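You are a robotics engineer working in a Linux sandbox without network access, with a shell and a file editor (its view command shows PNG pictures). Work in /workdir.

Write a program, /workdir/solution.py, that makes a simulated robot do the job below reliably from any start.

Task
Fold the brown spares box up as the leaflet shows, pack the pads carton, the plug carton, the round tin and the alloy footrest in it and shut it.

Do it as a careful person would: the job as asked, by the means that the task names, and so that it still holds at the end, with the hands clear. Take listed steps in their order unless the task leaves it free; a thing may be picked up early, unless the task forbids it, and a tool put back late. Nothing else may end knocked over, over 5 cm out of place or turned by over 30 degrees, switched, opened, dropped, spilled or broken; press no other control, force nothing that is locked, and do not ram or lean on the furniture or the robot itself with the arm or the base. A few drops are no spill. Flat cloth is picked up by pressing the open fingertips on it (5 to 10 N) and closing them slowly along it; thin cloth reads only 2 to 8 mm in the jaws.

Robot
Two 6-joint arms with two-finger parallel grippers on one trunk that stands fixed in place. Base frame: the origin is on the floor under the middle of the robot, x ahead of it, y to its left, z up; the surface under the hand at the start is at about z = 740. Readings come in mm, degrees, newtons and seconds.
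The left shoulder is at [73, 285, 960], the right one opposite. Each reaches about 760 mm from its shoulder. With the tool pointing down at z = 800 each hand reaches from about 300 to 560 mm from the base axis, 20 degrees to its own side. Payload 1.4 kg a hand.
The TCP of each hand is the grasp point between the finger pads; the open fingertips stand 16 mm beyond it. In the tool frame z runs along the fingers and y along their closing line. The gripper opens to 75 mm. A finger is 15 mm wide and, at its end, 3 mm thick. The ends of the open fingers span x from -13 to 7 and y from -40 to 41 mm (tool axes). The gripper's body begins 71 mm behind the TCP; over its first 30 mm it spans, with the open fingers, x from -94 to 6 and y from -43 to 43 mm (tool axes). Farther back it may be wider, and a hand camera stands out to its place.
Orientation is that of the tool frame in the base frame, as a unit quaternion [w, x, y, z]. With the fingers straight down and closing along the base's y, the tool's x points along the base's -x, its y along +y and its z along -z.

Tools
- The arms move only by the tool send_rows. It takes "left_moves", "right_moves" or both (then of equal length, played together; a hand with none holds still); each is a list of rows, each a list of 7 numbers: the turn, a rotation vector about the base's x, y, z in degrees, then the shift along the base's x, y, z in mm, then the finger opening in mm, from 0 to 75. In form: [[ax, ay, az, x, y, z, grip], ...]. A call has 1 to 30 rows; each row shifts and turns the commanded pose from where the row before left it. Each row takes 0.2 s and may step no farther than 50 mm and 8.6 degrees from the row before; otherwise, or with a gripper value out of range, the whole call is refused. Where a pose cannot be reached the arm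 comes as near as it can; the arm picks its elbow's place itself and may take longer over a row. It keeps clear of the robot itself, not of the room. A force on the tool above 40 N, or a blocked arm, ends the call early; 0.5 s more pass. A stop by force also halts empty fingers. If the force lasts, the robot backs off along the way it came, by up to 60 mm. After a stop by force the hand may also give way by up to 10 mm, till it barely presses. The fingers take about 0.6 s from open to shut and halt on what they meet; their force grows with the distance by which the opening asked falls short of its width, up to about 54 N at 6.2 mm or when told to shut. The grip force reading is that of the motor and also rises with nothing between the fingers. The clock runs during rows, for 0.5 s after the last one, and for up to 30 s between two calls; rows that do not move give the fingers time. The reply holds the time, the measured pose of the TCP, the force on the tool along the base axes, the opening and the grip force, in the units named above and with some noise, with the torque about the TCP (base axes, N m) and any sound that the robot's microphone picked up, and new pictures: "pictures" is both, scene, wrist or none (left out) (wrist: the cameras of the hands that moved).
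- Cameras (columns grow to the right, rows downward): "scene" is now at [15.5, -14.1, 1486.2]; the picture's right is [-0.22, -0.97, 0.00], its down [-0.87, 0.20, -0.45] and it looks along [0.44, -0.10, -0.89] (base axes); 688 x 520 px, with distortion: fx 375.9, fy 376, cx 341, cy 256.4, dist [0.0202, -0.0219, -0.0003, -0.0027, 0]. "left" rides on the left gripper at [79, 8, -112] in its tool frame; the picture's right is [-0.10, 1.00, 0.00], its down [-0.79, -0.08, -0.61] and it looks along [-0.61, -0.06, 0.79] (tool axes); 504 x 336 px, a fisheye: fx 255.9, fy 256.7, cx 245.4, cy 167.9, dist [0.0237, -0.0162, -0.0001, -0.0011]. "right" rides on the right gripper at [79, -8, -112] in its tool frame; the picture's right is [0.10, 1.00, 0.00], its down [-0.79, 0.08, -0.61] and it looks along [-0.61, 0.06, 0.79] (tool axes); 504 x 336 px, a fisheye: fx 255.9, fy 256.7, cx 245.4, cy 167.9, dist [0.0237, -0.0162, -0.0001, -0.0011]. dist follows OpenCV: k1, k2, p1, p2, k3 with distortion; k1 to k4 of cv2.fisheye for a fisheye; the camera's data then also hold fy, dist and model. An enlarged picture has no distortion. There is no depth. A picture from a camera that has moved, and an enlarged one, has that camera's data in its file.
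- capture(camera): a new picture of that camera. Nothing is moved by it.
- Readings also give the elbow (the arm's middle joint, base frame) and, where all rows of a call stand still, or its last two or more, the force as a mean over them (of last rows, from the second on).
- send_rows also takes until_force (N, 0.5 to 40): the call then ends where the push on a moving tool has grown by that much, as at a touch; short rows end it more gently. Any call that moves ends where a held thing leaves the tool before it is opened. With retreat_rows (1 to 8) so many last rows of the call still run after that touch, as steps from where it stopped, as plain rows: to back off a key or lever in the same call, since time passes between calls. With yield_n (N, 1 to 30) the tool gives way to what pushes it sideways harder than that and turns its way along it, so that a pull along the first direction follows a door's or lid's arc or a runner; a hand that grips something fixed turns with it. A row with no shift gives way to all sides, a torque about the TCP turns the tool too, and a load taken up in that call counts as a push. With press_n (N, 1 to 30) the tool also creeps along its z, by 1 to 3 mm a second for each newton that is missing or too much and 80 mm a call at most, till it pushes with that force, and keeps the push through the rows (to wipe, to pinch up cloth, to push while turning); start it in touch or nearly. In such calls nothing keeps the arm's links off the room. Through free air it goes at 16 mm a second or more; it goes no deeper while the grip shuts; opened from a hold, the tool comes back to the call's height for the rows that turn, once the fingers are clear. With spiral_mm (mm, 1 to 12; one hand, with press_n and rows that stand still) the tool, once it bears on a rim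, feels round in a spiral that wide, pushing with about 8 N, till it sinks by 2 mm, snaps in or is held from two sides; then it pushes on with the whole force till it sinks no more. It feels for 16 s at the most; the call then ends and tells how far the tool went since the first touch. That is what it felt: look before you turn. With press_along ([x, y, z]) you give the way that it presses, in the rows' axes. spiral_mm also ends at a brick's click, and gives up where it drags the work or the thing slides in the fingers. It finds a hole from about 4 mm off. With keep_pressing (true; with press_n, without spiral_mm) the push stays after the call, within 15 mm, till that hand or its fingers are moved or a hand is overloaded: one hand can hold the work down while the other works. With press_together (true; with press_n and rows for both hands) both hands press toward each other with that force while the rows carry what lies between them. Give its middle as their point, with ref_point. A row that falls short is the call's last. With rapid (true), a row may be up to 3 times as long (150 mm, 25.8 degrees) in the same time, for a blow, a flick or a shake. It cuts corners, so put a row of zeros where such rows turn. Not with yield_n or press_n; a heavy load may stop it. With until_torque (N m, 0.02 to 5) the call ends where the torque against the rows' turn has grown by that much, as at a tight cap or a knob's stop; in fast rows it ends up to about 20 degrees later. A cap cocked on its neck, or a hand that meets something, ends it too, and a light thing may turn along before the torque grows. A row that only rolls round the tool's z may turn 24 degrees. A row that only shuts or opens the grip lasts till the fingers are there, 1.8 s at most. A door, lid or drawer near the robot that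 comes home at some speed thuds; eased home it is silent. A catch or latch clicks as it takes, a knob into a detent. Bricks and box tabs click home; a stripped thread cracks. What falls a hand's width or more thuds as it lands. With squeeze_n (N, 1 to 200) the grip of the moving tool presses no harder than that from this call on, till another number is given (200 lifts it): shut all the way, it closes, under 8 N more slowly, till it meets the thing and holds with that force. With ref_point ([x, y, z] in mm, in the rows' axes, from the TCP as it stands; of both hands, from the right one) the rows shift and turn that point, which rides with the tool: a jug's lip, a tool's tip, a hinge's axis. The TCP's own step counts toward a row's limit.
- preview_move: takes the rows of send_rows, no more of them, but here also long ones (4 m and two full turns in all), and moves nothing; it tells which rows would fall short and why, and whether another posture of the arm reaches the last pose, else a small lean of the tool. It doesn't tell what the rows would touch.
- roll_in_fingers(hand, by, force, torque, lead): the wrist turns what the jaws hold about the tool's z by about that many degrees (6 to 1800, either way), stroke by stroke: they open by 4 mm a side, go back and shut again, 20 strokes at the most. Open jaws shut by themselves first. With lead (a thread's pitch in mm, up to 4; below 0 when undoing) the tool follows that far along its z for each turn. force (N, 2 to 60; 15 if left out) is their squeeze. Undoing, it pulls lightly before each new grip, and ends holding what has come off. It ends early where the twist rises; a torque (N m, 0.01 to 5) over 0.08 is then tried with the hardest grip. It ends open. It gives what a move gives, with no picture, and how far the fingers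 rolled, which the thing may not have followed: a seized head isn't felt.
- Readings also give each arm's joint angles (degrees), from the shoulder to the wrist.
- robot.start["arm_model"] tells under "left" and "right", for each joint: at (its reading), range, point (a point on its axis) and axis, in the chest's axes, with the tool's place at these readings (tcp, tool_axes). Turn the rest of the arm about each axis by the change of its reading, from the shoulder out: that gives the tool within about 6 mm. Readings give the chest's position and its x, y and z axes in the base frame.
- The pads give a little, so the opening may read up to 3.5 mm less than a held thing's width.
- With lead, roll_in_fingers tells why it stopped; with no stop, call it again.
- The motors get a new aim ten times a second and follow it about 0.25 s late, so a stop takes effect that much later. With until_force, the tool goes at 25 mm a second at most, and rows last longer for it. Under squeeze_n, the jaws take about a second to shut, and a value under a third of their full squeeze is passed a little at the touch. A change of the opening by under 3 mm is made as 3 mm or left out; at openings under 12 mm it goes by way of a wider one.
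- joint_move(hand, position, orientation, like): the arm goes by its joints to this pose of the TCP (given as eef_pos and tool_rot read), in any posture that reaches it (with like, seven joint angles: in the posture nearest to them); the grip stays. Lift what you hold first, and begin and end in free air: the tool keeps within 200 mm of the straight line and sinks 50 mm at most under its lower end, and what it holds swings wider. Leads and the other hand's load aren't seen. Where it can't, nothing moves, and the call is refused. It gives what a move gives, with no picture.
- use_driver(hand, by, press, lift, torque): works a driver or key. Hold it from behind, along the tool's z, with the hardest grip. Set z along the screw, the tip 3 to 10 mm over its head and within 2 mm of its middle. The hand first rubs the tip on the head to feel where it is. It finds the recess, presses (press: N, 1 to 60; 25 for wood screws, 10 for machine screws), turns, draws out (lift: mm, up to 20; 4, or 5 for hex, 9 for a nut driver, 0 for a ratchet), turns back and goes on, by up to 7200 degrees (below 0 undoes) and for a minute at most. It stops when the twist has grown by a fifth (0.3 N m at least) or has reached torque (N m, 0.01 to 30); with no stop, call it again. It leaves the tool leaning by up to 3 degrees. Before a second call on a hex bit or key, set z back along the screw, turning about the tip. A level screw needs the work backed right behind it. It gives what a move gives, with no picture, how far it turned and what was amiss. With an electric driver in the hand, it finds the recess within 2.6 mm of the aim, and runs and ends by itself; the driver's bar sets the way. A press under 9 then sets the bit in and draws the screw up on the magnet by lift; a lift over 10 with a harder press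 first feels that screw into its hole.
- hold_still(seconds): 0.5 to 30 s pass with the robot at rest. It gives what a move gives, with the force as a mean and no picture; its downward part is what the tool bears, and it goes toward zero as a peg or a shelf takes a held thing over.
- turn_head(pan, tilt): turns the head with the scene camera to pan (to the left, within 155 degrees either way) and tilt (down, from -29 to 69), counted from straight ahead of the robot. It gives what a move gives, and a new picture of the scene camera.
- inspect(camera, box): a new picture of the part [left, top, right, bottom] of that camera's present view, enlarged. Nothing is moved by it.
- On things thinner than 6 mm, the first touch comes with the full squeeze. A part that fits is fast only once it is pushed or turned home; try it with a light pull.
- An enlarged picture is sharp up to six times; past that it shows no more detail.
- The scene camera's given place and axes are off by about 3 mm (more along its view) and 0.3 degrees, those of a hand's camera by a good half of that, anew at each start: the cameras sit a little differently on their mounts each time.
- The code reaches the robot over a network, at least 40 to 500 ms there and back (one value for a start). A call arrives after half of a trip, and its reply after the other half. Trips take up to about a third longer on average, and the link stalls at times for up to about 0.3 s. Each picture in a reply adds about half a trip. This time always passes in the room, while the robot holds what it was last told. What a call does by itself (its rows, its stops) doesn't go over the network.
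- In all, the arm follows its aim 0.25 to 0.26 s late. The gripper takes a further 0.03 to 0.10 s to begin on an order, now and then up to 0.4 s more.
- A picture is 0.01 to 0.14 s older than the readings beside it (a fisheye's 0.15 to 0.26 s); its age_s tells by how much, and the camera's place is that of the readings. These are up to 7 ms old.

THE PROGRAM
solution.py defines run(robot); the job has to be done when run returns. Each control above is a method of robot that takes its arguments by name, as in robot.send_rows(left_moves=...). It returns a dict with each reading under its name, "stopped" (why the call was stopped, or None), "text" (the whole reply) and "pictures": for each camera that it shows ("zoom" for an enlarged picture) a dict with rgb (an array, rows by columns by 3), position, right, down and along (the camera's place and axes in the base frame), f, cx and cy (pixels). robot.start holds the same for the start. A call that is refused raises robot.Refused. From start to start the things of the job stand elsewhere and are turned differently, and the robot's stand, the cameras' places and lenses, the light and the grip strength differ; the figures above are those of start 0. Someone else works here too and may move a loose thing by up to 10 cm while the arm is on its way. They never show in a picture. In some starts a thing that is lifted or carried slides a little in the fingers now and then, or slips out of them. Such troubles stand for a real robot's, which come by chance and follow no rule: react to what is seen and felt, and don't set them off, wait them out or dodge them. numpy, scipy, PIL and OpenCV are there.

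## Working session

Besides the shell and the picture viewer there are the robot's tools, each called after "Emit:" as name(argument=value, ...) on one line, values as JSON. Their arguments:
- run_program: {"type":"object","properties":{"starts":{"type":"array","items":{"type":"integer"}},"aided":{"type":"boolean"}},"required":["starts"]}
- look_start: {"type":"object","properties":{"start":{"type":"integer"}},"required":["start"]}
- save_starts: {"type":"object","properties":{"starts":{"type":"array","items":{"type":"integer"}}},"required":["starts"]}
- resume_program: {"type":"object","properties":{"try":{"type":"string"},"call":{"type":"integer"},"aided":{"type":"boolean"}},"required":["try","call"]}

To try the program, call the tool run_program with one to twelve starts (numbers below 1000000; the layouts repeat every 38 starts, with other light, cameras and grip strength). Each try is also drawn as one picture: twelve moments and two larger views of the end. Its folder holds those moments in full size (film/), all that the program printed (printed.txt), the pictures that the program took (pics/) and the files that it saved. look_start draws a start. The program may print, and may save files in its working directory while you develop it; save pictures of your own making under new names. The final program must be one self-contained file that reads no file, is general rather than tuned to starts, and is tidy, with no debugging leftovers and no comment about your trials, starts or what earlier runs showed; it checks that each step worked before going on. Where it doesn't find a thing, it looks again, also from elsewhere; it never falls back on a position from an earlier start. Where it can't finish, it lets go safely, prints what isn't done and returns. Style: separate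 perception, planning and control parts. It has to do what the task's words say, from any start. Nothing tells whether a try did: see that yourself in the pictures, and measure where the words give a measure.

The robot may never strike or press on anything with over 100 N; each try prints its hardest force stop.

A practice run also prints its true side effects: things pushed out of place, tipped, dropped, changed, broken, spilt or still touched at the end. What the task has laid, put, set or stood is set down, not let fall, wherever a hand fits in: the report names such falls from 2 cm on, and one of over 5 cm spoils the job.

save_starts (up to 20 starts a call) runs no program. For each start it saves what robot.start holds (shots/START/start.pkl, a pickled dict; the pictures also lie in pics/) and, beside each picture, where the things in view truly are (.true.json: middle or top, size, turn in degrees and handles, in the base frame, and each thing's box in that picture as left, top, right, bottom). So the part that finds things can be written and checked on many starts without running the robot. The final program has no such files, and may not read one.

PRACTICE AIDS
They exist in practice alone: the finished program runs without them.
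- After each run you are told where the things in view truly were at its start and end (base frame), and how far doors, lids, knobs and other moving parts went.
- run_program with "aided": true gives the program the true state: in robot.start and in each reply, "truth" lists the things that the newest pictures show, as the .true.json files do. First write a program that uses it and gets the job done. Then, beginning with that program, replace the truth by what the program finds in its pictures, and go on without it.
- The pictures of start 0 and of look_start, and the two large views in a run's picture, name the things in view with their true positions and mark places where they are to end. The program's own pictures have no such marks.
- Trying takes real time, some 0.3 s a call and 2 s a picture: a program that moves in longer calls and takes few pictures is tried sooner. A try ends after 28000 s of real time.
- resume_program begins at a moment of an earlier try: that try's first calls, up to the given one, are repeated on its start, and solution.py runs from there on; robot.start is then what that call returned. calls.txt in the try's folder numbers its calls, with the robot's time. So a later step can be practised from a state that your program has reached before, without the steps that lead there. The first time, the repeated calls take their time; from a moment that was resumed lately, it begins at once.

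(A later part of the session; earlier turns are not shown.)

View /workdir/runs/056_start23/film.png

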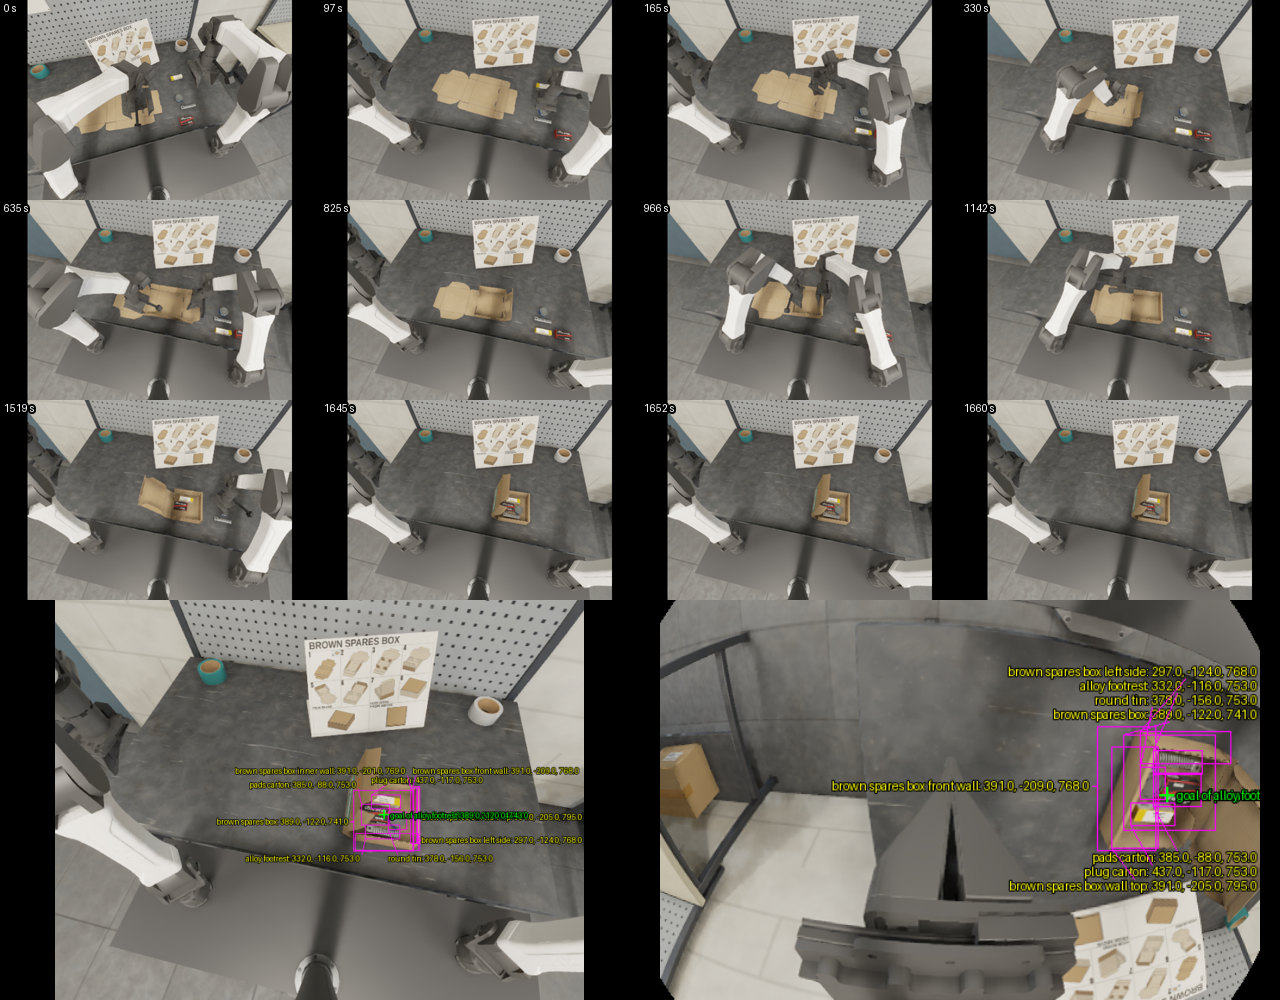

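```bash
cd /workdir && ls && wc -l lib/*.py && cat tmp/c.sh && cat tmp/s.sh && cat tmp/build.sh && ls runs | tail -30
```

```text
__pycache__
exp
lib
pics
runs
shots
solution.py
start0
tmp
   259 lib/a_geom.py
   162 lib/b_model.py
   317 lib/c_vision.py
   293 lib/d_control.py
   151 lib/e_eyes.py
   269 lib/f_plan.py
   163 lib/g_hands.py
   324 lib/h_fold.py
   134 lib/i_pack.py
   128 lib/j_job.py
  2200 total
#!/bin/bash
# c.sh RUNDIR from to [grep -v]: compact slice of one log
grep -v "${4:-^zzz}" /workdir/runs/$1/log.txt | sed -n "/$2/,/$3/p" | sed -E 's/ lag [0-9]+\/[0-9]+//; s/ miss \[[^]]*\]//; s/ 74[12] / /; s/ +/ /g; s/\[ /[/g; s/\.0\b//g; s/-0\b/0/g; s/ \| *$//; s/ rot \[[^]]*\]//' | cut -c1-170
#!/bin/bash
# s.sh RUN [grep -v pattern]: compact log of every start of a run
for d in /workdir/runs/$(printf %03d $1)_*; do echo "== $(basename $d)"; grep -v "${2:-^zzz}" $d/log.txt | sed -E 's/ lag [0-9]+\/[0-9]+//; s/ miss \[[^]]*\]//; s/ 74[12] / /; s/ +/ /g; s/\[ /[/g; s/\.0\b//g; s/-0\b/0/g; s/ \| *$//' | cut -c1-210; done
#!/bin/bash
# usage: build.sh experiment.py [checkpoint.pkl ...]
cd /workdir; cat lib/[a-k]_*.py exp/common.py $1 > solution.py
shift
if [ -n "$1" ]; then python3 -c "
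import base64,zlib,sys
print('CK =',repr([base64.b64encode(zlib.compress(open(f,'rb').read())).decode() for f in sys.argv[1:]]))" "$@" >> solution.py; fi
python3 -m py_compile solution.py
054_start11
054_start12
054_start18
054_start24
054_start28
054_start3
054_start30
054_start33
054_start34
054_start9
055_start0
055_start1
055_start11
055_start15
055_start18
055_start23
055_start28
055_start34
055_start35
055_start9
056_start0
056_start1
056_start11
056_start12
056_start17
056_start23
056_start24
056_start28
056_start3
056_start9
```

```bash
cd /workdir && cat lib/h_fold.py
```

```text
# ======================================================================
# The job: folding
# ======================================================================

class Folder(Worker):
    """Folds the blank up."""

    def stroke(self, arm, jaw, inset, start, lean):
        """The outer pad bears on the panel's edge and carries it up while the hand rolls inward over its heel."""
        steps = []
        for angle in np.linspace(-3, lean, int(lean / 3.5) + 1)[1:]:
            heel = np.interp(angle, (5, 20), (inset, 3))
            span = jaw.span(angle, heel, start)
            steps.append(jaw.standing(angle, heel, span, 17 - angle / 10, grip=min(arm.grip, span - 15), inward=2))
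        self.bear(arm, steps, 22 - lean / 12, speed=70)
        tell(self.rig, " lever %d %.0f" % (lean, span), arm, jaw.frame, jaw.heel(arm.opening))  # dev

    def pinch(self, arm, jaw, inset, lean):
        """Shut the jaws on the half raised panel and bend it far past upright."""
        path = zip(np.linspace(inset, 5, 5), np.linspace(arm.opening - 6, 0, 5))
        self.bear(arm, [jaw.standing(0, u, max(g, 3), 10, grip=g) for u, g in path] + [jaw.standing(0, 5, 3, 10, wait=0.6)],
                  10, squeeze_n=200)
        tell(self.rig, " pinch", arm, jaw.frame, jaw.heel(arm.opening))  # dev
        steps = [jaw.standing(a, 5, 3, 10 + a / 15) for a in np.linspace(0, lean, 8)]
        for step, angle in zip(steps, np.linspace(0, lean, 8)):
            step.push[3:] += jaw.axis * crease_moment(90 + angle, jaw.length) / 1000
        self.bear(arm, steps + steps[-1:] * 2, 14, speed=100)
        tell(self.rig, " bent %d" % lean, arm, jaw.frame, jaw.heel(arm.opening))  # dev

    def lever(self, arm, jaw, start, lean, bend):
        """Stand across the crease and work the panel further up. Returns whether the jaws got it by its faces."""
        wide = min(75.0, jaw.depth + 24)
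        inset = min(13.0, wide - jaw.depth - 7)
        self.rig.move(arm, jaw.standing(-3, inset, wide, height=60, grip=wide), jaw.standing(-3, inset, wide, height=10), speed=110)
        press = 22 if start < 30 else 14
        self.bear(arm, [jaw.standing(-3, inset, wide, force, wait=0.6, both=True) for force in (3, press - 5, press - 5)], press, speed=40)
        half = inset + 0.42 * jaw.depth - 3
        span = max(half, jaw.span(0, inset, start))
        self.bear(arm, [jaw.standing(-3, inset, span, press - 5, grip=half, wait=0.8, both=True)] * 2, press, squeeze_n=18)
        tell(self.rig, " shut", arm, jaw.frame, jaw.heel(arm.opening))  # dev
        pinched = start > 15 and arm.opening < half + 9
        if pinched:
            self.pinch(arm, jaw, inset, min(lean, bend))
        else:
            self.stroke(arm, jaw, inset, start, min(lean, 42) if start < 5 else lean)
        now, inset, wide = np.degrees(np.arcsin(jaw.frame[:3, 0] @ arm.goal[:3, 2])), 6, 40 if pinched else min(wide, 68)
        self.rig.move(arm, jaw.standing(now, inset, wide, min(8.0, -arm.push[2]), grip=wide, wait=0.8), squeeze_n=200)
        self.rig.hold_measured([arm], 8)
        self.rig.move(arm, jaw.standing(min(now, 10 if pinched else 30), inset, wide, height=12),
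                      jaw.standing(0, inset + 6, wide, height=50), jaw.standing(0, 25, 75, height=75, grip=75), speed=130, free=True)
        return pinched

    def crease(self, name, along, camera, place, tilt=0.0, bend=58, least=55, room=12.0):
        """With the box at this place, lever a flat panel up till the jaws can take it, and bend it that far past upright,
        so that it stays at least that steep. tilt helps the wrist with that last bend."""
        arm, pinched = self.left, False
        for _ in range(14):
            if self.box[name] >= least + 12 * (not pinched):
                return
            self.bring(*place, 22, room=room)
            self.park(self.right)
            stance = name, along, camera, tilt * (self.box[name] > 30)
            above = Straddle(self.box, *stance).standing(0, 25, 75, height=75).pose
            if max(distance(arm.goal, above)[0] / 30, distance(arm.goal, above)[1] / 10) > 1:
                self.travel(arm, above, 75)
                self.look(arm)
            jaw, start = Straddle(self.box, *stance), self.box[name]
            lean = jaw.greatest_lean(arm, 58 if start > 30 and bend > 20 else 48, self.leaflet)
            pinched = self.lever(arm, jaw, start, lean, bend)
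            tell(self.rig, name)  # dev
            self.eyes.touched()
            self.look(arm, **{name: (0, 90 if pinched else min(90, start + 48))})
        raise Failure("the %s panel does not stay up" % name)

    def flatten(self, name, along, spot, press):
        """While the right hand holds the blank at the spot, lay a raised panel over as far as it goes, so that it keeps square."""
        arm, jaw = self.left, Straddle(self.box, name, along, Y)
        reach, outward = jaw.depth - 9, jaw.frame[:3, 0]

        def touch(angle, lean, force):
            pose = jaw.pose(lean, reach * cosd(angle) + 2 * sind(angle), reach * sind(angle) + 3, jaw.heel(0))
            return Step(pose, 0, force * (Z * cosd(angle) - outward * sind(angle)))
        first = jaw.pose(4, reach * cosd(min(self.box[name], 80)) + 16, reach - 4, jaw.heel(0))
        self.travel(arm, raised(first, 40), 0)
        self.hold(self.right, self.box.pose @ hand(0, (90, 28), (*spot, CARD)), 20)
        self.rig.move(arm, first, touch(90, 2, 1), touch(110, -3, 2), touch(128, -9, 4), touch(144, -15, 5), speed=90)
        tell(self.rig, " over", arm, jaw.frame, jaw.heel(0))  # dev
        self.bear(arm, [touch(152, -18, force) for force in (press / 2, *[press - 5] * 4)], press,
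                  along=-Z * 0.92 - outward * 0.39, speed=40)
        tell(self.rig, " pressed", arm, jaw.frame, jaw.heel(0))  # dev
        self.rig.hold_measured([arm], 8)
        self.rig.move(arm, touch(125, -9, 1), touch(100, 0, 0), raised(touch(75, 4, 0).pose, 15), raised(first, 45), speed=120)
        self.lift_off(self.right)
        tell(self.rig, name)  # dev

    def stand_up(self, name, along, spot, press, square):
        """Set a side or a wing upright: crease it, then lay it over."""
        near, y = name.startswith("near"), 120 if PANELS[name].parent == "floor" else -90
        if near:
            self.crease(name, along, Y, (max(400.0, self.bench[0] + 110), y), tilt=20)
        else:
            self.crease(name, along, Y, (372, y), room=50)
        self.flatten(name, along + 22 * (y < 0), spot, press)
        self.expect(**{name: square})
        self.travel(self.left, Straddle(self.box, name, along + 45, Y).pose(0, -88, 92, TIP))
        self.look(self.left, **{name: (40, square + 10)})
        if self.box[name] < square - 16:
            raise Failure("the %s panel does not keep square" % name)

    def ear_stance(self, arm, name):
        """The way of taking an ear that leaves the arm the most room throughout."""
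        holder = self.rig.other(arm)
        around = holder.hulls(holder.goal, 0) + self.leaflet

        def merit(stance):
            poses = [ear_grip(self.box, name, angle, *stance).pose for angle in (12, 40, 75, 110, 148)]
            return min(min(2 * arm.margin(pose), clearance(arm.hulls(pose, 30), around))
                       for pose in poses + [raised(poses[0], 45), raised(poses[2], 45)]) - abs(stance[1]) / 2
        stance = max(((sense, tilt) for sense in (1, -1) for tilt in (0, 14, -14, 22, -22)), key=merit)
        log("  stance", stance, round(merit(stance)))  # dev
        return stance

    def tuck_ear(self, arm, name):
        """Take an ear by its faces and turn it far past square."""
        stance, folds = self.ear_stance(arm, name), {}

        def grip(angle):
            return ear_grip(self.box, name, max(12, angle), *stance)
        for _ in range(3):
            self.travel(arm, raised(grip(self.box[name]).pose, 45), 50)
            self.look(arm, **folds)
            start = grip(self.box[name]).pose
            self.rig.move(arm, raised(start, 35), start, speed=90, free=True)
            self.rig.move(arm, Step(start, 0, wait=0.8))
            tell(self.rig, " got " + name, arm, self.box.pose)  # dev
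            if arm.opening > 1:
                self.rig.move(arm, *(grip(a) for a in (*range(30, 151, 15), 150) if a > self.box[name]), speed=130)
                tell(self.rig, " turned " + name, arm, self.box.pose)  # dev
            turned = arm.opening > 1 and distance(arm.pose, grip(150).pose)[1] < 25
            if turned:
                self.rig.move(arm, *(grip(angle).pose for angle in range(135, 74, -15)), speed=130)
            self.rig.move(arm, Step(arm.goal, 34, wait=0.6), raised(arm.goal, 50), speed=130)
            tell(self.rig, " left " + name)  # dev
            if turned:
                return self.expect(**{name: 78.0})
            folds = {name: (0, 80)}
        raise Failure("the %s ear does not stay in" % name)

    def flatten_ear(self, arm, name):
        """Press a back ear flat on its side, so that it keeps square: the back wall would jam on one that stands out."""
        steps = ear_fold(self.box, name)
        self.travel(arm, steps[0].pose, steps[0].grip)
        self.rig.move(arm, *steps[1:-1], speed=70)
        tell(self.rig, " swept " + name, arm, self.box.pose)  # dev
        self.rig.move(arm, steps[-1], Step(steps[-1].pose, wait=1.2), squeeze_n=18)
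        tell(self.rig, " flat " + name, arm, self.box.pose)  # dev
        flat = arm.opening < 9
        self.rig.move(arm, Step(steps[-2].pose, 30, wait=0.6), raised(steps[-2].pose, 50), speed=100, squeeze_n=200)
        tell(self.rig, " left " + name)  # dev
        if not flat:
            raise Failure("the %s ear has not gone flat" % name)
        self.expect(**{name: 92.0})

    def tuck_ears(self, arm, names, spot):
        """One hand holds the blank down at the spot while the other turns two ears in."""
        holder, names = self.rig.other(arm), [name for name in names if name not in self.done]
        if names:
            self.travel(arm, self.box.pose @ hand(0, (90 * holder.side, 35), (0, 190 * arm.side, 110)), 50)
            self.hold(holder, self.box.pose @ hand(0, (90 * arm.side, 25), (*spot, CARD)), 20)
            for name in names:
                if self.box[name] < 60:
                    self.tuck_ear(arm, name)
                if name.endswith("back"):
                    self.flatten_ear(arm, name)
                self.done.add(name)
            self.lift_off(holder)

    def roll_over(self, arm, steps):
        """Roll the strip down over the ears; where it jams on them, ease off and go again. Returns whether it is down."""
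        for n in range(3):
            self.rig.follow(arm, steps[min(n, 1):], within=7)
            tell(self.rig, " rolled z %.0f" % (arm.point(TIP)[2] - TABLE_Z), arm, self.rig.ref)  # dev
            if arm.point(TIP)[2] < TABLE_Z + 47:
                return True
            self.rig.move(arm, steps[2], Step(steps[1].pose, steps[1].grip, wait=0.6), speed=80)
        return False

    def lock(self, arm):
        """With the double wall in the jaws, bear on it with the palm, and vary the squeeze till the tabs find their slots."""
        tip, self.rig.heard = arm.point(TIP), ""
        self.rig.insist(arm, Step(arm.goal, 0, arm.push), squeeze_n=9)
        for height, press, squeeze in ((66, 0, 9), (58, 6, 9), (56, 14, 9), (55, 21, 9),
                                       *[(54, 26, squeeze) for squeeze in (9, 16, 30, 4, 22, 2, 45, 6)]):
            self.rig.insist(arm, hem_press(self.box, tip, height, press), speed=70, squeeze_n=squeeze)
            tell(self.rig, " palm %d/%d z %.0f" % (press, squeeze, arm.point(PALM)[2] - TABLE_Z), arm, self.rig.ref)  # dev
            if "click" in self.rig.heard:
                break
        self.rig.insist(arm, hem_press(self.box, tip, 62, 0))
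        self.rig.move(arm, hem_press(self.box, tip, 66, 0, 30), squeeze_n=200)

    def roll_front(self):
        """Raise the front wall, roll its top and inner wall over the ears and press the tabs in."""
        arm = self.right
        self.travel(arm, front_path(self.box)[0][0].pose, 0)
        self.hold(self.left, self.box.pose @ hand(0, (-90, 20), (-35, 42, CARD)), 20)
        self.look(arm)
        enter, rise, roll, shut = front_path(self.box)
        self.rig.ref = Straddle(self.box, "front", 0, -X).frame  # dev
        self.rig.move(arm, *enter, speed=70)
        self.rig.move(arm, *rise, speed=80)
        tell(self.rig, " risen", arm, self.rig.ref)  # dev
        if self.roll_over(arm, roll):
            for step in shut + shut[-1:]:
                self.rig.insist(arm, step, speed=40)
            tell(self.rig, " squeezed", arm, self.rig.ref)  # dev
            if arm.opening < 15:
                self.lock(arm)
        self.rig.move(arm, Step(arm.goal, 36), raised(arm.goal, 70), speed=100)
        self.lift_off(self.left)
        tell(self.rig, "front")  # dev

    def press_home(self):
        """Press the double wall's top down from above, so that the tabs go in all the way."""
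        arm = self.right
        self.travel(arm, self.box.pose @ hand(90, (0, 0), (0, -83, 95)), 30)
        self.look(arm)
        top = self.box.pose @ hand(90, (0, 0), (0, -83, 56))
        self.rig.move(arm, raised(top, 25), raised(top, 6), speed=70, free=True)
        for press in (4, 20, 33):
            self.rig.move(arm, Step(top, push=-Z * press, wait=0.4), speed=50)
            tell(self.rig, " hem %d" % press, arm, self.box.pose)  # dev
            if arm.point(TIP)[2] < TABLE_Z + 45:
                break
        self.rig.move(arm, top, raised(top, 45), speed=100)
        tell(self.rig, "hem")  # dev

    def lift_lid(self):
        """Take the lid by its flap and bend the back wall's crease so far that a hand fits under the lid."""
        arm = self.left

        def grip(back, bend=0):
            return flap_grip(self.box, back, self.box["lid"] + bend)
        self.travel(arm, drawn_back(grip(self.box["back"]), 55), 40)
        self.look(arm, flap=(30, 75))
        start = self.box["back"]
        self.rig.move(arm, drawn_back(grip(start), 40), grip(start), speed=80, free=True)
        self.rig.move(arm, Step(grip(start), 0, wait=0.8))
        tell(self.rig, " got flap", arm, self.box.pose)  # dev
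        if arm.opening > 1:
            lift = [Step(grip(back, min(9, back / 2)), push=Z * 1.5) for back in range(8, 49, 8) if back > start]
            self.rig.move(arm, *takewhile(lambda step: arm.margin(step.pose) > 2, lift), speed=110)
            tell(self.rig, " lifted", arm, self.box.pose)  # dev
            self.rig.move(arm, grip(30, 4), grip(21), speed=110)
        self.rig.move(arm, Step(arm.goal, 40, wait=0.6), drawn_back(arm.goal, 55), speed=110)
        tell(self.rig, " let go")  # dev

    def push_lid(self, *rows):
        """Waypoints for the shut fingers that go under the raised lid and then follow it: folds, reach, lean and push."""
        low = max(4.0, self.box["back"] - 14)
        first = frame(pos=self.box.pose[:3, 1] * 75) @ lid_touch(self.box, low, 0, 150, -55).pose
        self.travel(self.left, first, 0)
        return [lid_touch(self.box, back, max(lid, self.box["lid"]), *touch) for back, lid, *touch in
                ((low, 0, 150, -55), *(row for row in rows if row[0] > low + 10))]

    def raise_back(self):
        """Stand the back wall upright, and let it down again as far as it springs."""
        arm = self.left
        self.hold(self.right, self.box.pose @ hand(0, (90, 25), (-20, -20, CARD)), 15)
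        if self.box["back"] < 14:
            self.lift_lid()
            self.expect(back=20.0)
            self.look(arm, back=(0, 40))
        if self.box["back"] > 10:
            path = self.push_lid((30, 6, 135, -55), (50, 8, 115, -50), (70, 9, 105, -48, 2), (93, 12, 100, -48, 2))
            self.rig.move(arm, *path, speed=110)
            tell(self.rig, " upright", arm)  # dev
            self.rig.move(arm, *(lid_touch(self.box, back, 0, reach, -50, 0) for back, reach in ((70, 105), (48, 115), (30, 140))),
                          speed=130)
            self.rig.move(arm, frame(pos=self.box.pose[:3, 1] * 70) @ arm.goal)
            self.expect(back=44.0)
        self.lift_off(self.right)
        tell(self.rig, "back")  # dev

    def shut_lid(self):
        """The left hand brings the lid down; the right steadies the box and then steers the flap inside the front wall."""
        left, right, box = self.left, self.right, self.box
        front = Straddle(box, "front", 0, -X)

        def finger(lean, u, z, push=0.0):
            return Step(front.pose(lean, u, z, front.heel(0)), 0, -front.frame[:3, 0] * push, wait=0.4)

        def lid(back, fold, *touch):
            return lid_touch(box, back, max(fold, box["lid"]), *touch)
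        back = Straddle(box, "back", 0, -X); self.rig.ref = box.pose  # dev
        path = self.push_lid((50, 8, 110, -48), (70, 10, 90, -48), (92, 12, 75, -48, 2.7), (92, 32, 72, -44, 2.7),
                             (92, 50, 74, -34, 2.7))
        self.rig.robot.capture(camera="scene")  # dev
        self.hold(right, finger(-60, -16, 60).pose, 12)
        self.rig.move(left, *path, speed=90)
        tell(self.rig, " half", left, back.frame, back.heel(0))  # dev
        self.rig.hold_measured([right], 8)
        self.holder = None
        self.rig.move(right, finger(-55, 15, 76), finger(-45, 50, 72), finger(-25, 50, 64), speed=130)
        self.rig.follow(left, [lid(92, 65, 76, -25, 2.7)], within=3, most=4)
        tell(self.rig, " low", left, back.frame, back.heel(0))  # dev
        self.rig.robot.capture(camera="right"); self.rig.robot.capture(camera="scene")  # dev
        for u, push in ((22, 0), (8, 2.5), (-3, 3.5), (-14, 4)):
            self.rig.move_both({left: [lid(92, 66, 76, -25, 2.7 + 0.7 * push)], right: [finger(-25, u, 64, push)]}, speed=50)
            tell(self.rig, " flap", right, front.frame, front.heel(0))  # dev
        self.rig.follow(right, [finger(-25, -14, 64, 4)], within=4, most=4)
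        tell(self.rig, " flap", right, front.frame, front.heel(0))  # dev
        self.rig.robot.capture(camera="right"); self.rig.robot.capture(camera="scene")  # dev
        for fold, u, push in ((71, -14, 4), (76, -13, 4), (81, -11, 3)):
            self.rig.move_both({left: [lid(92, fold, 76, -25, 5.5)], right: [finger(-25, u, 64, push)]}, speed=25)
            tell(self.rig, " in %d" % fold, left, back.frame, back.heel(0))  # dev
        self.rig.move(right, finger(-25, 10, 66), finger(-25, 40, 75), speed=90)
        tell(self.rig, " out", right, front.frame, front.heel(0))  # dev
        for reach, press in ((76, 7), (130, 7), (130, 12)):
            self.rig.move(left, lid(90, 90, reach, -25, press), speed=50)
            tell(self.rig, " home %d" % press, left, back.frame, back.heel(0))  # dev
        self.rig.move(left, lid(90, 90, 130, -25, 0), raised(lid(90, 90, 130, -25).pose, 70), speed=70)
        tell(self.rig, "shut")  # dev
```

```bash
cd /workdir && cat lib/a_geom.py lib/b_model.py
```

```text
from functools import partial
from itertools import takewhile

import cv2
import numpy as np
from scipy.linalg import block_diag
from scipy.optimize import nnls
from scipy.spatial import ConvexHull
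from scipy.spatial.transform import Rotation

# ======================================================================
# Geometry: frames, arm kinematics, cameras (mm and degrees throughout)
# ======================================================================

TABLE_Z = 740.0
X, Y, Z = np.eye(3)


def vec(*values):
    return np.array(values, float)


def unit(v):
    return np.asarray(v, float) / np.linalg.norm(v)


def wrap(angle):
    return (angle + 180.0) % 360.0 - 180.0


def sind(angle):
    return np.sin(np.radians(angle))


def cosd(angle):
    return np.cos(np.radians(angle))


def turn(axis, angle=1.0):
    """Rotation matrix of the rotation vector axis * angle."""
    return cv2.Rodrigues(np.radians(np.asarray(axis, float) * angle))[0]


def rotvec(matrix):
    return Rotation.from_matrix(matrix).as_rotvec(degrees=True)


def frame(rot=None, pos=(0, 0, 0)):
    pose = np.eye(4)
    if rot is not None:
        pose[:3, :3] = rot
    pose[:3, 3] = pos
    return pose


def inverse(pose):
    return frame(pose[:3, :3].T, -pose[:3, :3].T @ pose[:3, 3])


def apply(pose, points):
    return np.asarray(points, float) @ pose[:3, :3].T + pose[:3, 3]


def about(point, axis, angle):
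    """The rigid motion that turns about a line."""
    rot = turn(axis, angle)
    return frame(rot, np.asarray(point, float) - rot @ np.asarray(point, float))


def blend(a, b, share):
    rot = turn(rotvec(b[:3, :3] @ a[:3, :3].T), share) @ a[:3, :3]
    return frame(rot, a[:3, 3] + share * (b[:3, 3] - a[:3, 3]))


def distance(a, b):
    """Shift and turn between two poses."""
    return np.linalg.norm(b[:3, 3] - a[:3, 3]), np.linalg.norm(rotvec(b[:3, :3] @ a[:3, :3].T))


class Kinematics:
    """Closed-form model of one arm, built from the robot's own description."""

    JOINTS = (0, 1, 3, 4, 5, 6)
    HOME = vec(0, 0, 90, 0, 90, 0)

    def __init__(self, model, chest):
        points = [vec(*model["point"][j]) + chest for j in self.JOINTS]
        axes = [unit(model["axis"][j]) for j in self.JOINTS]
        tool = frame(np.array(model["tool_axes"], float).T, vec(*model["tcp"]) + chest)
        for n, j in enumerate(self.JOINTS):
            motion = about(points[n], axes[n], self.HOME[n] - model["at"][j])
            for k in range(n + 1, 6):
                points[k], axes[k] = apply(motion, points[k]), motion[:3, :3] @ axes[k]
            tool = motion @ tool
        self.points, self.axes = np.array(points), np.round(axes)
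        self.tool = frame(np.round(tool[:3, :3]), tool[:3, 3])
        self.limits = np.array([model["range"][j] for j in self.JOINTS], float)
        self.base = self.points[0]
        self.wrist = vec(self.points[4][0], self.base[1], self.points[5][2])
        self.wrist_in_tool = apply(inverse(self.tool), self.wrist)

    def links(self, q):
        motions, motion = [], np.eye(4)
        for point, axis, angle in zip(self.points, self.axes, q - self.HOME):
            motion = motion @ about(point, axis, angle)
            motions.append(motion)
        return motions

    def forward(self, q):
        return self.links(q)[-1] @ self.tool

    def jacobian(self, q):
        """Tool shift (mm) and turn (degrees) per degree of each joint."""
        motions = self.links(q)
        tcp = (motions[-1] @ self.tool)[:3, 3]
        columns = []
        for motion, point, axis in zip(motions, self.points, self.axes):
            axis = motion[:3, :3] @ axis
            columns.append(np.r_[np.radians(np.cross(axis, tcp - apply(motion, point))), axis])
        return np.array(columns).T

    def solve(self, pose):
        """Elbow-up joint angles for a tool pose, and the margin to the nearest limit (below 0: out of reach)."""
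        wrist = apply(pose, self.wrist_in_tool) - self.base
        yaw = np.degrees(np.arctan2(wrist[1], wrist[0]))
        rot = turn(Z, -yaw) @ pose[:3, :3]
        side = np.degrees(np.arcsin(np.clip(rot[1, 2], -1, 1)))
        pitch = wrap(np.degrees(np.arctan2(-rot[2, 2], rot[0, 2])) - 45) + 45
        roll = (turn(Y, pitch) @ turn(Z, side)).T @ rot @ self.tool[:3, :3].T
        roll = np.degrees(np.arctan2(roll[2, 1], roll[1, 1]))
        shoulder = self.points[1] - self.base
        upper, fore = self.points[2] - self.points[1], self.points[3] - self.points[2]
        link = self.wrist[0] - self.points[3][0]
        out = np.hypot(wrist[0], wrist[1]) - link * cosd(pitch) - shoulder[0]
        up = wrist[2] + link * sind(pitch) - shoulder[2]
        a, b, c = upper[2], np.hypot(fore[0], fore[2]), np.hypot(out, up)
        reach = min(c, a + b - 1e-3)
        bend = np.degrees(np.arccos(np.clip((reach ** 2 - a * a - b * b) / (2 * a * b), -1, 1)))
        q2 = np.degrees(np.arctan2(out, up) - np.arctan2(b * sind(bend), a + b * cosd(bend)))
        q3 = bend + np.degrees(np.arctan2(fore[2], fore[0]))
        q = vec(yaw * self.axes[0][2], q2, q3, wrap(pitch - q2 - q3 + 90),
                90 + side * self.axes[4][2], roll * self.axes[5][0])
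        margin = min((q - self.limits[:, 0]).min(), (self.limits[:, 1] - q).min(), (a + b - c) / 2)
        return q, margin


class View:
    """A picture with its camera; pose is the camera's frame (right, down, along) in the world."""

    def __init__(self, data):
        self.rgb = np.asarray(data["rgb"])
        axes = np.array([data["right"], data["down"], data["along"]], float).T
        self.given = frame(Rotation.from_matrix(axes).as_matrix(), data["position"])
        self.pose = self.given
        self.focal = vec(data["f"], data.get("fy", data["f"]))
        self.centre = vec(data["cx"], data["cy"])
        self.model = data.get("model")
        self.dist = np.asarray(data.get("dist", np.zeros(5)), float)
        self.size = vec(self.rgb.shape[1], self.rgb.shape[0])

    def project(self, points, pose=None):
        local = apply(inverse(self.pose if pose is None else pose), points)
        x, y, z = local[..., 0], local[..., 1], local[..., 2]
        k = self.dist
        if self.model == "fisheye":
            radius = np.maximum(np.hypot(x, y), 1e-9)
            t = np.arctan2(radius, z)
            t2 = np.minimum(t, 1.4) ** 2
            scale = t * (1 + t2 * (k[0] + t2 * (k[1] + t2 * (k[2] + t2 * k[3])))) / radius
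            a, b = x * scale, y * scale
        else:
            z = np.maximum(z, 1.0)
            a, b = x / z, y / z
            r2 = np.minimum(a * a + b * b, 2.5)
            gain = 1 + r2 * (k[0] + r2 * (k[1] + r2 * k[4]))
            a, b = (a * gain + 2 * k[2] * a * b + k[3] * (r2 + 2 * a * a),
                    b * gain + k[2] * (r2 + 2 * b * b) + 2 * k[3] * a * b)
        return np.stack([a, b], -1) * self.focal + self.centre

    def rays(self, pixels):
        """Unit directions in the world of the given pixels."""
        flat = ((np.asarray(pixels, float) - self.centre) / self.focal).reshape(-1, 1, 2)
        if self.model == "fisheye":
            flat = cv2.fisheye.undistortPoints(flat, np.eye(3), self.dist[:4])
        else:
            flat = cv2.undistortPoints(flat, np.eye(3), self.dist)
        rays = np.c_[flat.reshape(-1, 2), np.ones(len(flat))] @ self.pose[:3, :3].T
        return rays / np.linalg.norm(rays, axis=1, keepdims=True)

    def inside(self, pixels, border=0):
        ok = np.all((pixels >= border) & (pixels <= self.size - 1 - border), axis=-1)
        if self.model == "fisheye":
            ok &= np.linalg.norm((pixels - self.centre) / self.focal, axis=-1) < 1.03
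        return ok

    def sample(self, image, pixels):
        pixels = np.asarray(pixels, np.float32)
        shape = pixels.shape[:-1]
        grid = pixels.reshape(-1, shape[-1], 2)
        values = cv2.remap(image, grid[..., 0].copy(), grid[..., 1].copy(), cv2.INTER_LINEAR,
                           borderMode=cv2.BORDER_REPLICATE)
        return values.reshape(shape + image.shape[2:])


def corners(xs, ys, zs):
    return [(x, y, z) for x in xs for y in ys for z in zs]


def hand_parts(opening):
    """The hand as convex point sets in the tool frame: two fingers, body, wrist, camera."""
    fingers = []
    for s in (-1, 1):
        inner = s * opening / 2
        fingers.append(corners((-3, 6), (inner, inner + 3 * s), (16,))
                       + corners((-60, 8), (inner, inner + 22 * s), (-55,))
                       + corners((-92, 8), (inner, inner + 22 * s), (-71,)))
    return [np.array(part, float) for part in fingers + [
        corners((-94, 8), (-52, 52), (-66, -101)),
        corners((-78, -10), (-34, 34), (-101, -200)),
        corners((68, 100), (-22, 22), (-106, -138)) + corners((-12,), (-8, 8), (-112, -130))]]


def gap(a, b):
    """Distance between two convex point sets; 0 if they overlap."""
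    points = (a[:, None] - b[None]).reshape(-1, 3)
    weights = nnls(np.vstack([points.T, np.full(len(points), 1e4)]), vec(0, 0, 0, 1e4), maxiter=2000)[0]
    return np.linalg.norm(weights @ points)


def clearance(these, those, enough=60.0):
    """Least distance between two lists of convex point sets, up to enough."""
    for a in these:
        for b in those:
            if np.maximum(a.min(0) - b.max(0), b.min(0) - a.max(0)).max() < enough:
                enough = min(enough, gap(a, b))
    return enough


def hidden_by(hulls, points, eye, margin):
    """Which points lie behind any of the convex point sets, as seen from the eye."""
    hidden = np.zeros(len(points), bool)
    for hull in hulls:
        planes = ConvexHull(hull).equations
        start = planes[:, :3] @ eye + planes[:, 3] - margin
        rate = (points - eye) @ planes[:, :3].T
        share = -start / np.where(np.abs(rate) < 1e-9, 1e-9, rate)
        enter = np.where(rate < 0, share, 0).max(1)
        leave = np.where(rate >= 0, share, 1).min(1)
        hidden |= enter < np.minimum(leave, 1)
    return hidden


def arm_parts(kin, q):
    """Upper arm, forearm and wrist motors as convex point sets in the world."""
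    motions, p = kin.links(q), kin.points
    parts = ((1, p[1], corners((-38, 38), (-42, 42), (-30, 300))),
             (2, p[2], corners((-35,), (-42, 42), (-35, 95)) + corners((280,), (-38, 38), (25, 95))),
             (3, p[3], corners((-35, 105), (-38, 38), (-35, 90))))
    return [apply(motions[link], origin + np.array(points, float)) for link, origin, points in parts]


# ======================================================================
# The blank. Box frame: origin under the floor's middle, y towards the lid
# ======================================================================

CARD = 2.8


class Panel:
    """A rigid panel of the flat blank; a positive fold lifts it off the bench."""

    def __init__(self, parent, outline, outward=(0, 0), offset=0.0):
        self.parent = parent
        self.outline = np.array(outline, float)
        self.outward = vec(*outward, 0)
        self.hinge = self.outward * offset + Z * CARD / 2
        self.axis = np.cross(self.outward, Z)
        self.depth = (self.outline @ self.outward[:2]).max() - offset


def symmetric(half):
    return list(half) + [(-x, y) for x, y in reversed(half)]


def make_panels():
    """The panels of the flat blank; each outline's last edge is its own crease."""
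    panels = {
        "floor": Panel(None, symmetric([(91.5, -86.6), (91.5, 86.6)])),
        "front": Panel("floor", symmetric([(91.5, -86.6), (91.5, -89.5), (93.2, -95), (93.2, -139.7)]),
                       (0, -1), 86.6),
        "top": Panel("front", symmetric([(89.2, -139.7), (89.0, -146.4)]), (0, -1), 139.7),
        "inner": Panel("top", symmetric([(89.0, -146.4), (86.6, -197.3), (68.8, -197.3), (66.8, -200.2),
                                         (35.2, -200.2), (33.2, -197.3)]), (0, -1), 146.4),
        "back": Panel("floor", symmetric([(91.5, 86.6), (91.5, 139.6)]), (0, 1), 86.6),
        "lid": Panel("back", symmetric([(87.4, 139.6), (87.4, 145.7), (87.4, 294.5), (87.4, 302.0)]),
                     (0, 1), 139.6),
        "flap": Panel("lid", symmetric([(82.3, 302.0), (70.8, 346.0)]), (0, 1), 302.0),
    }
    for name, s in (("near", -1), ("far", 1)):
        panels[name] = Panel("floor", [(s * 91.5, -83.3), (s * 144.4, -83.3), (s * 144.4, 83.3), (s * 91.5, 83.3)],
                             (s, 0), 91.5)
        for end, e in (("front", -1), ("back", 1)):
            ear = [(94.6, 83.3), (94.6, 142.8), (132.5, 142.8), (142.3, 123.4), (142.3, 83.3)]
            panels[name + "_" + end] = Panel(name, [(s * x, e * y) for x, y in ear], (0, e), 83.3)
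        wing = [(87.4, 145.7), (96, 147.5), (106, 154), (114.5, 163.5), (122.5, 176.5), (132, 195), (132, 276),
                (87.4, 294.5)]
        panels[name + "_wing"] = Panel("lid", [(s * x, y) for x, y in wing], (s, 0), 87.4)
    return panels


PANELS = make_panels()
SLOTS = [np.array([(s * 32.7, -77.5), (s * 69, -77.5), (s * 69, -82.2), (s * 32.7, -82.2)], float) for s in (-1, 1)]


class Box:
    """Where the blank lies (x, y, yaw) and how far each crease is folded."""

    def __init__(self, x, y, yaw, **folds):
        self.state = dict({name: 0.0 for name in PANELS}, x=x, y=y, yaw=yaw, z=0.0, roll=0.0, pitch=0.0)
        self.state.update(folds)

    def changed(self, **values):
        return Box(**dict(self.state, **values))

    def __getitem__(self, key):
        return self.state[key]

    @property
    def pose(self):
        s = self.state
        return frame(turn(Z, s["yaw"]) @ turn(vec(s["roll"], s["pitch"], 0)), (s["x"], s["y"], TABLE_Z + s["z"]))

    def frames(self):
        """For each panel the motion from the flat blank's coordinates into the world."""
        frames = {}
        for name, panel in PANELS.items():
            if panel.parent is None:
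                frames[name] = self.pose
            else:
                frames[name] = frames[panel.parent] @ about(panel.hinge, panel.axis, self.state[name])
        return frames

    def slabs(self, names=PANELS):
        """The panels as convex point sets in the world."""
        frames = self.frames()
        return [apply(frames[n], [(x, y, z) for x, y in PANELS[n].outline for z in (0, CARD)]) for n in names]

    def holds(self, point):
        """Whether the point lies over the floor, within the walls."""
        return bool(np.all(np.abs(apply(inverse(self.pose), point)[..., :2]) < (88, 82)))


def carried(name):
    """A panel and all those that hang on it."""
    return [name] + [n for child, panel in PANELS.items() if panel.parent == name for n in carried(child)]


# ======================================================================
# The things to pack, and the leaflet
# ======================================================================

def rectangle(x0, x1, y0, y1):
    return np.array([(x0, y0), (x1, y0), (x1, y1), (x0, y1)], float)


def circle(radius, x=0.0):
    return np.array([(x + radius * cosd(a), radius * sind(a)) for a in range(0, 360, 15)])


def sides(loop):
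    return list(zip(loop, np.roll(loop, -1, 0)))


class Kind:
    """What a thing looks like from above, x along its length: its edges and printed lines, the patch in which it has
    its own shade, and the height at which these lie."""

    def __init__(self, name, size, level, lines, shade=None, patch=None):
        self.name, self.size, self.level, self.round = name, vec(*size), level, size[0] == size[1]
        self.lines, self.shade, self.patch = np.array(lines, float), shade, patch


BAND = np.array([(-41, -8), (41, 5.5), (41, 12.5), (-41, -1)])
PADS = Kind("pads carton", (82, 48, 21), 21, sides(rectangle(-40.5, 40.5, -23.8, 23.8)) + sides(BAND)[::2], "red", BAND)
PLUG = Kind("plug carton", (85, 26, 20), 20,
            sides(rectangle(-42.5, 42.5, -13, 13)) + [((-25.3, -13), (-25.3, 13)), ((-20, 3), (36, 3))],
            "yellow", rectangle(-42.5, -25.3, -13, 13))
TIN = Kind("round tin", (48, 48, 20), 20, sides(circle(24)) + sides(circle(19.3)) + sides(circle(16.3)))
FOOTREST = Kind("alloy footrest", (96, 20, 20), 18,
                sides(rectangle(-48, -29.5, -9.5, 9.5)) + sides(circle(3.8, -38.7))
                + [((x, -5), (x, 5)) for x in np.arange(-26, 47, 3.0)], "ribbed", rectangle(-28, 47, -10, 10))
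KINDS = {kind.name: kind for kind in (PADS, PLUG, TIN, FOOTREST)}


class Thing:
    """One of the things to pack, as it lies on the bench or in the box."""

    def __init__(self, kind, x, y, yaw, floor=0.0):
        self.kind, self.place, self.yaw = kind, vec(x, y, TABLE_Z + floor), yaw

    @property
    def pose(self):
        return frame(turn(Z, self.yaw), self.place)

    def turned(self, yaw):
        return Thing(self.kind, *self.place[:2], yaw, self.place[2] - TABLE_Z)

    def hull(self, beside=0.0):
        """As a convex point set, with this much more room on the sides that the jaws take it by."""
        x, y, height = self.kind.size * (0.5, 0.5, 1) + (beside / 2, beside, 0)
        outline = circle(y)[::2] if self.kind.round else rectangle(-x, x, -y, y)
        return apply(self.pose, [(*point, z) for point in outline for z in (0, height)])

    def off(self, other):
        """By how many mm it lies off another place, counting its turn at its ends."""
        swing = 0 if self.kind.round else sind(self.yaw - other.yaw) * self.kind.size[0] / 2
        return np.linalg.norm((self.place - other.place)[:2]) + abs(swing)


LEAFLET_WIDTH = 420.0
LEAFLET = np.array(corners((0, 185), (-210, 210), (0,)) + corners((92,), (-210, 210), (265,)), float)
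```

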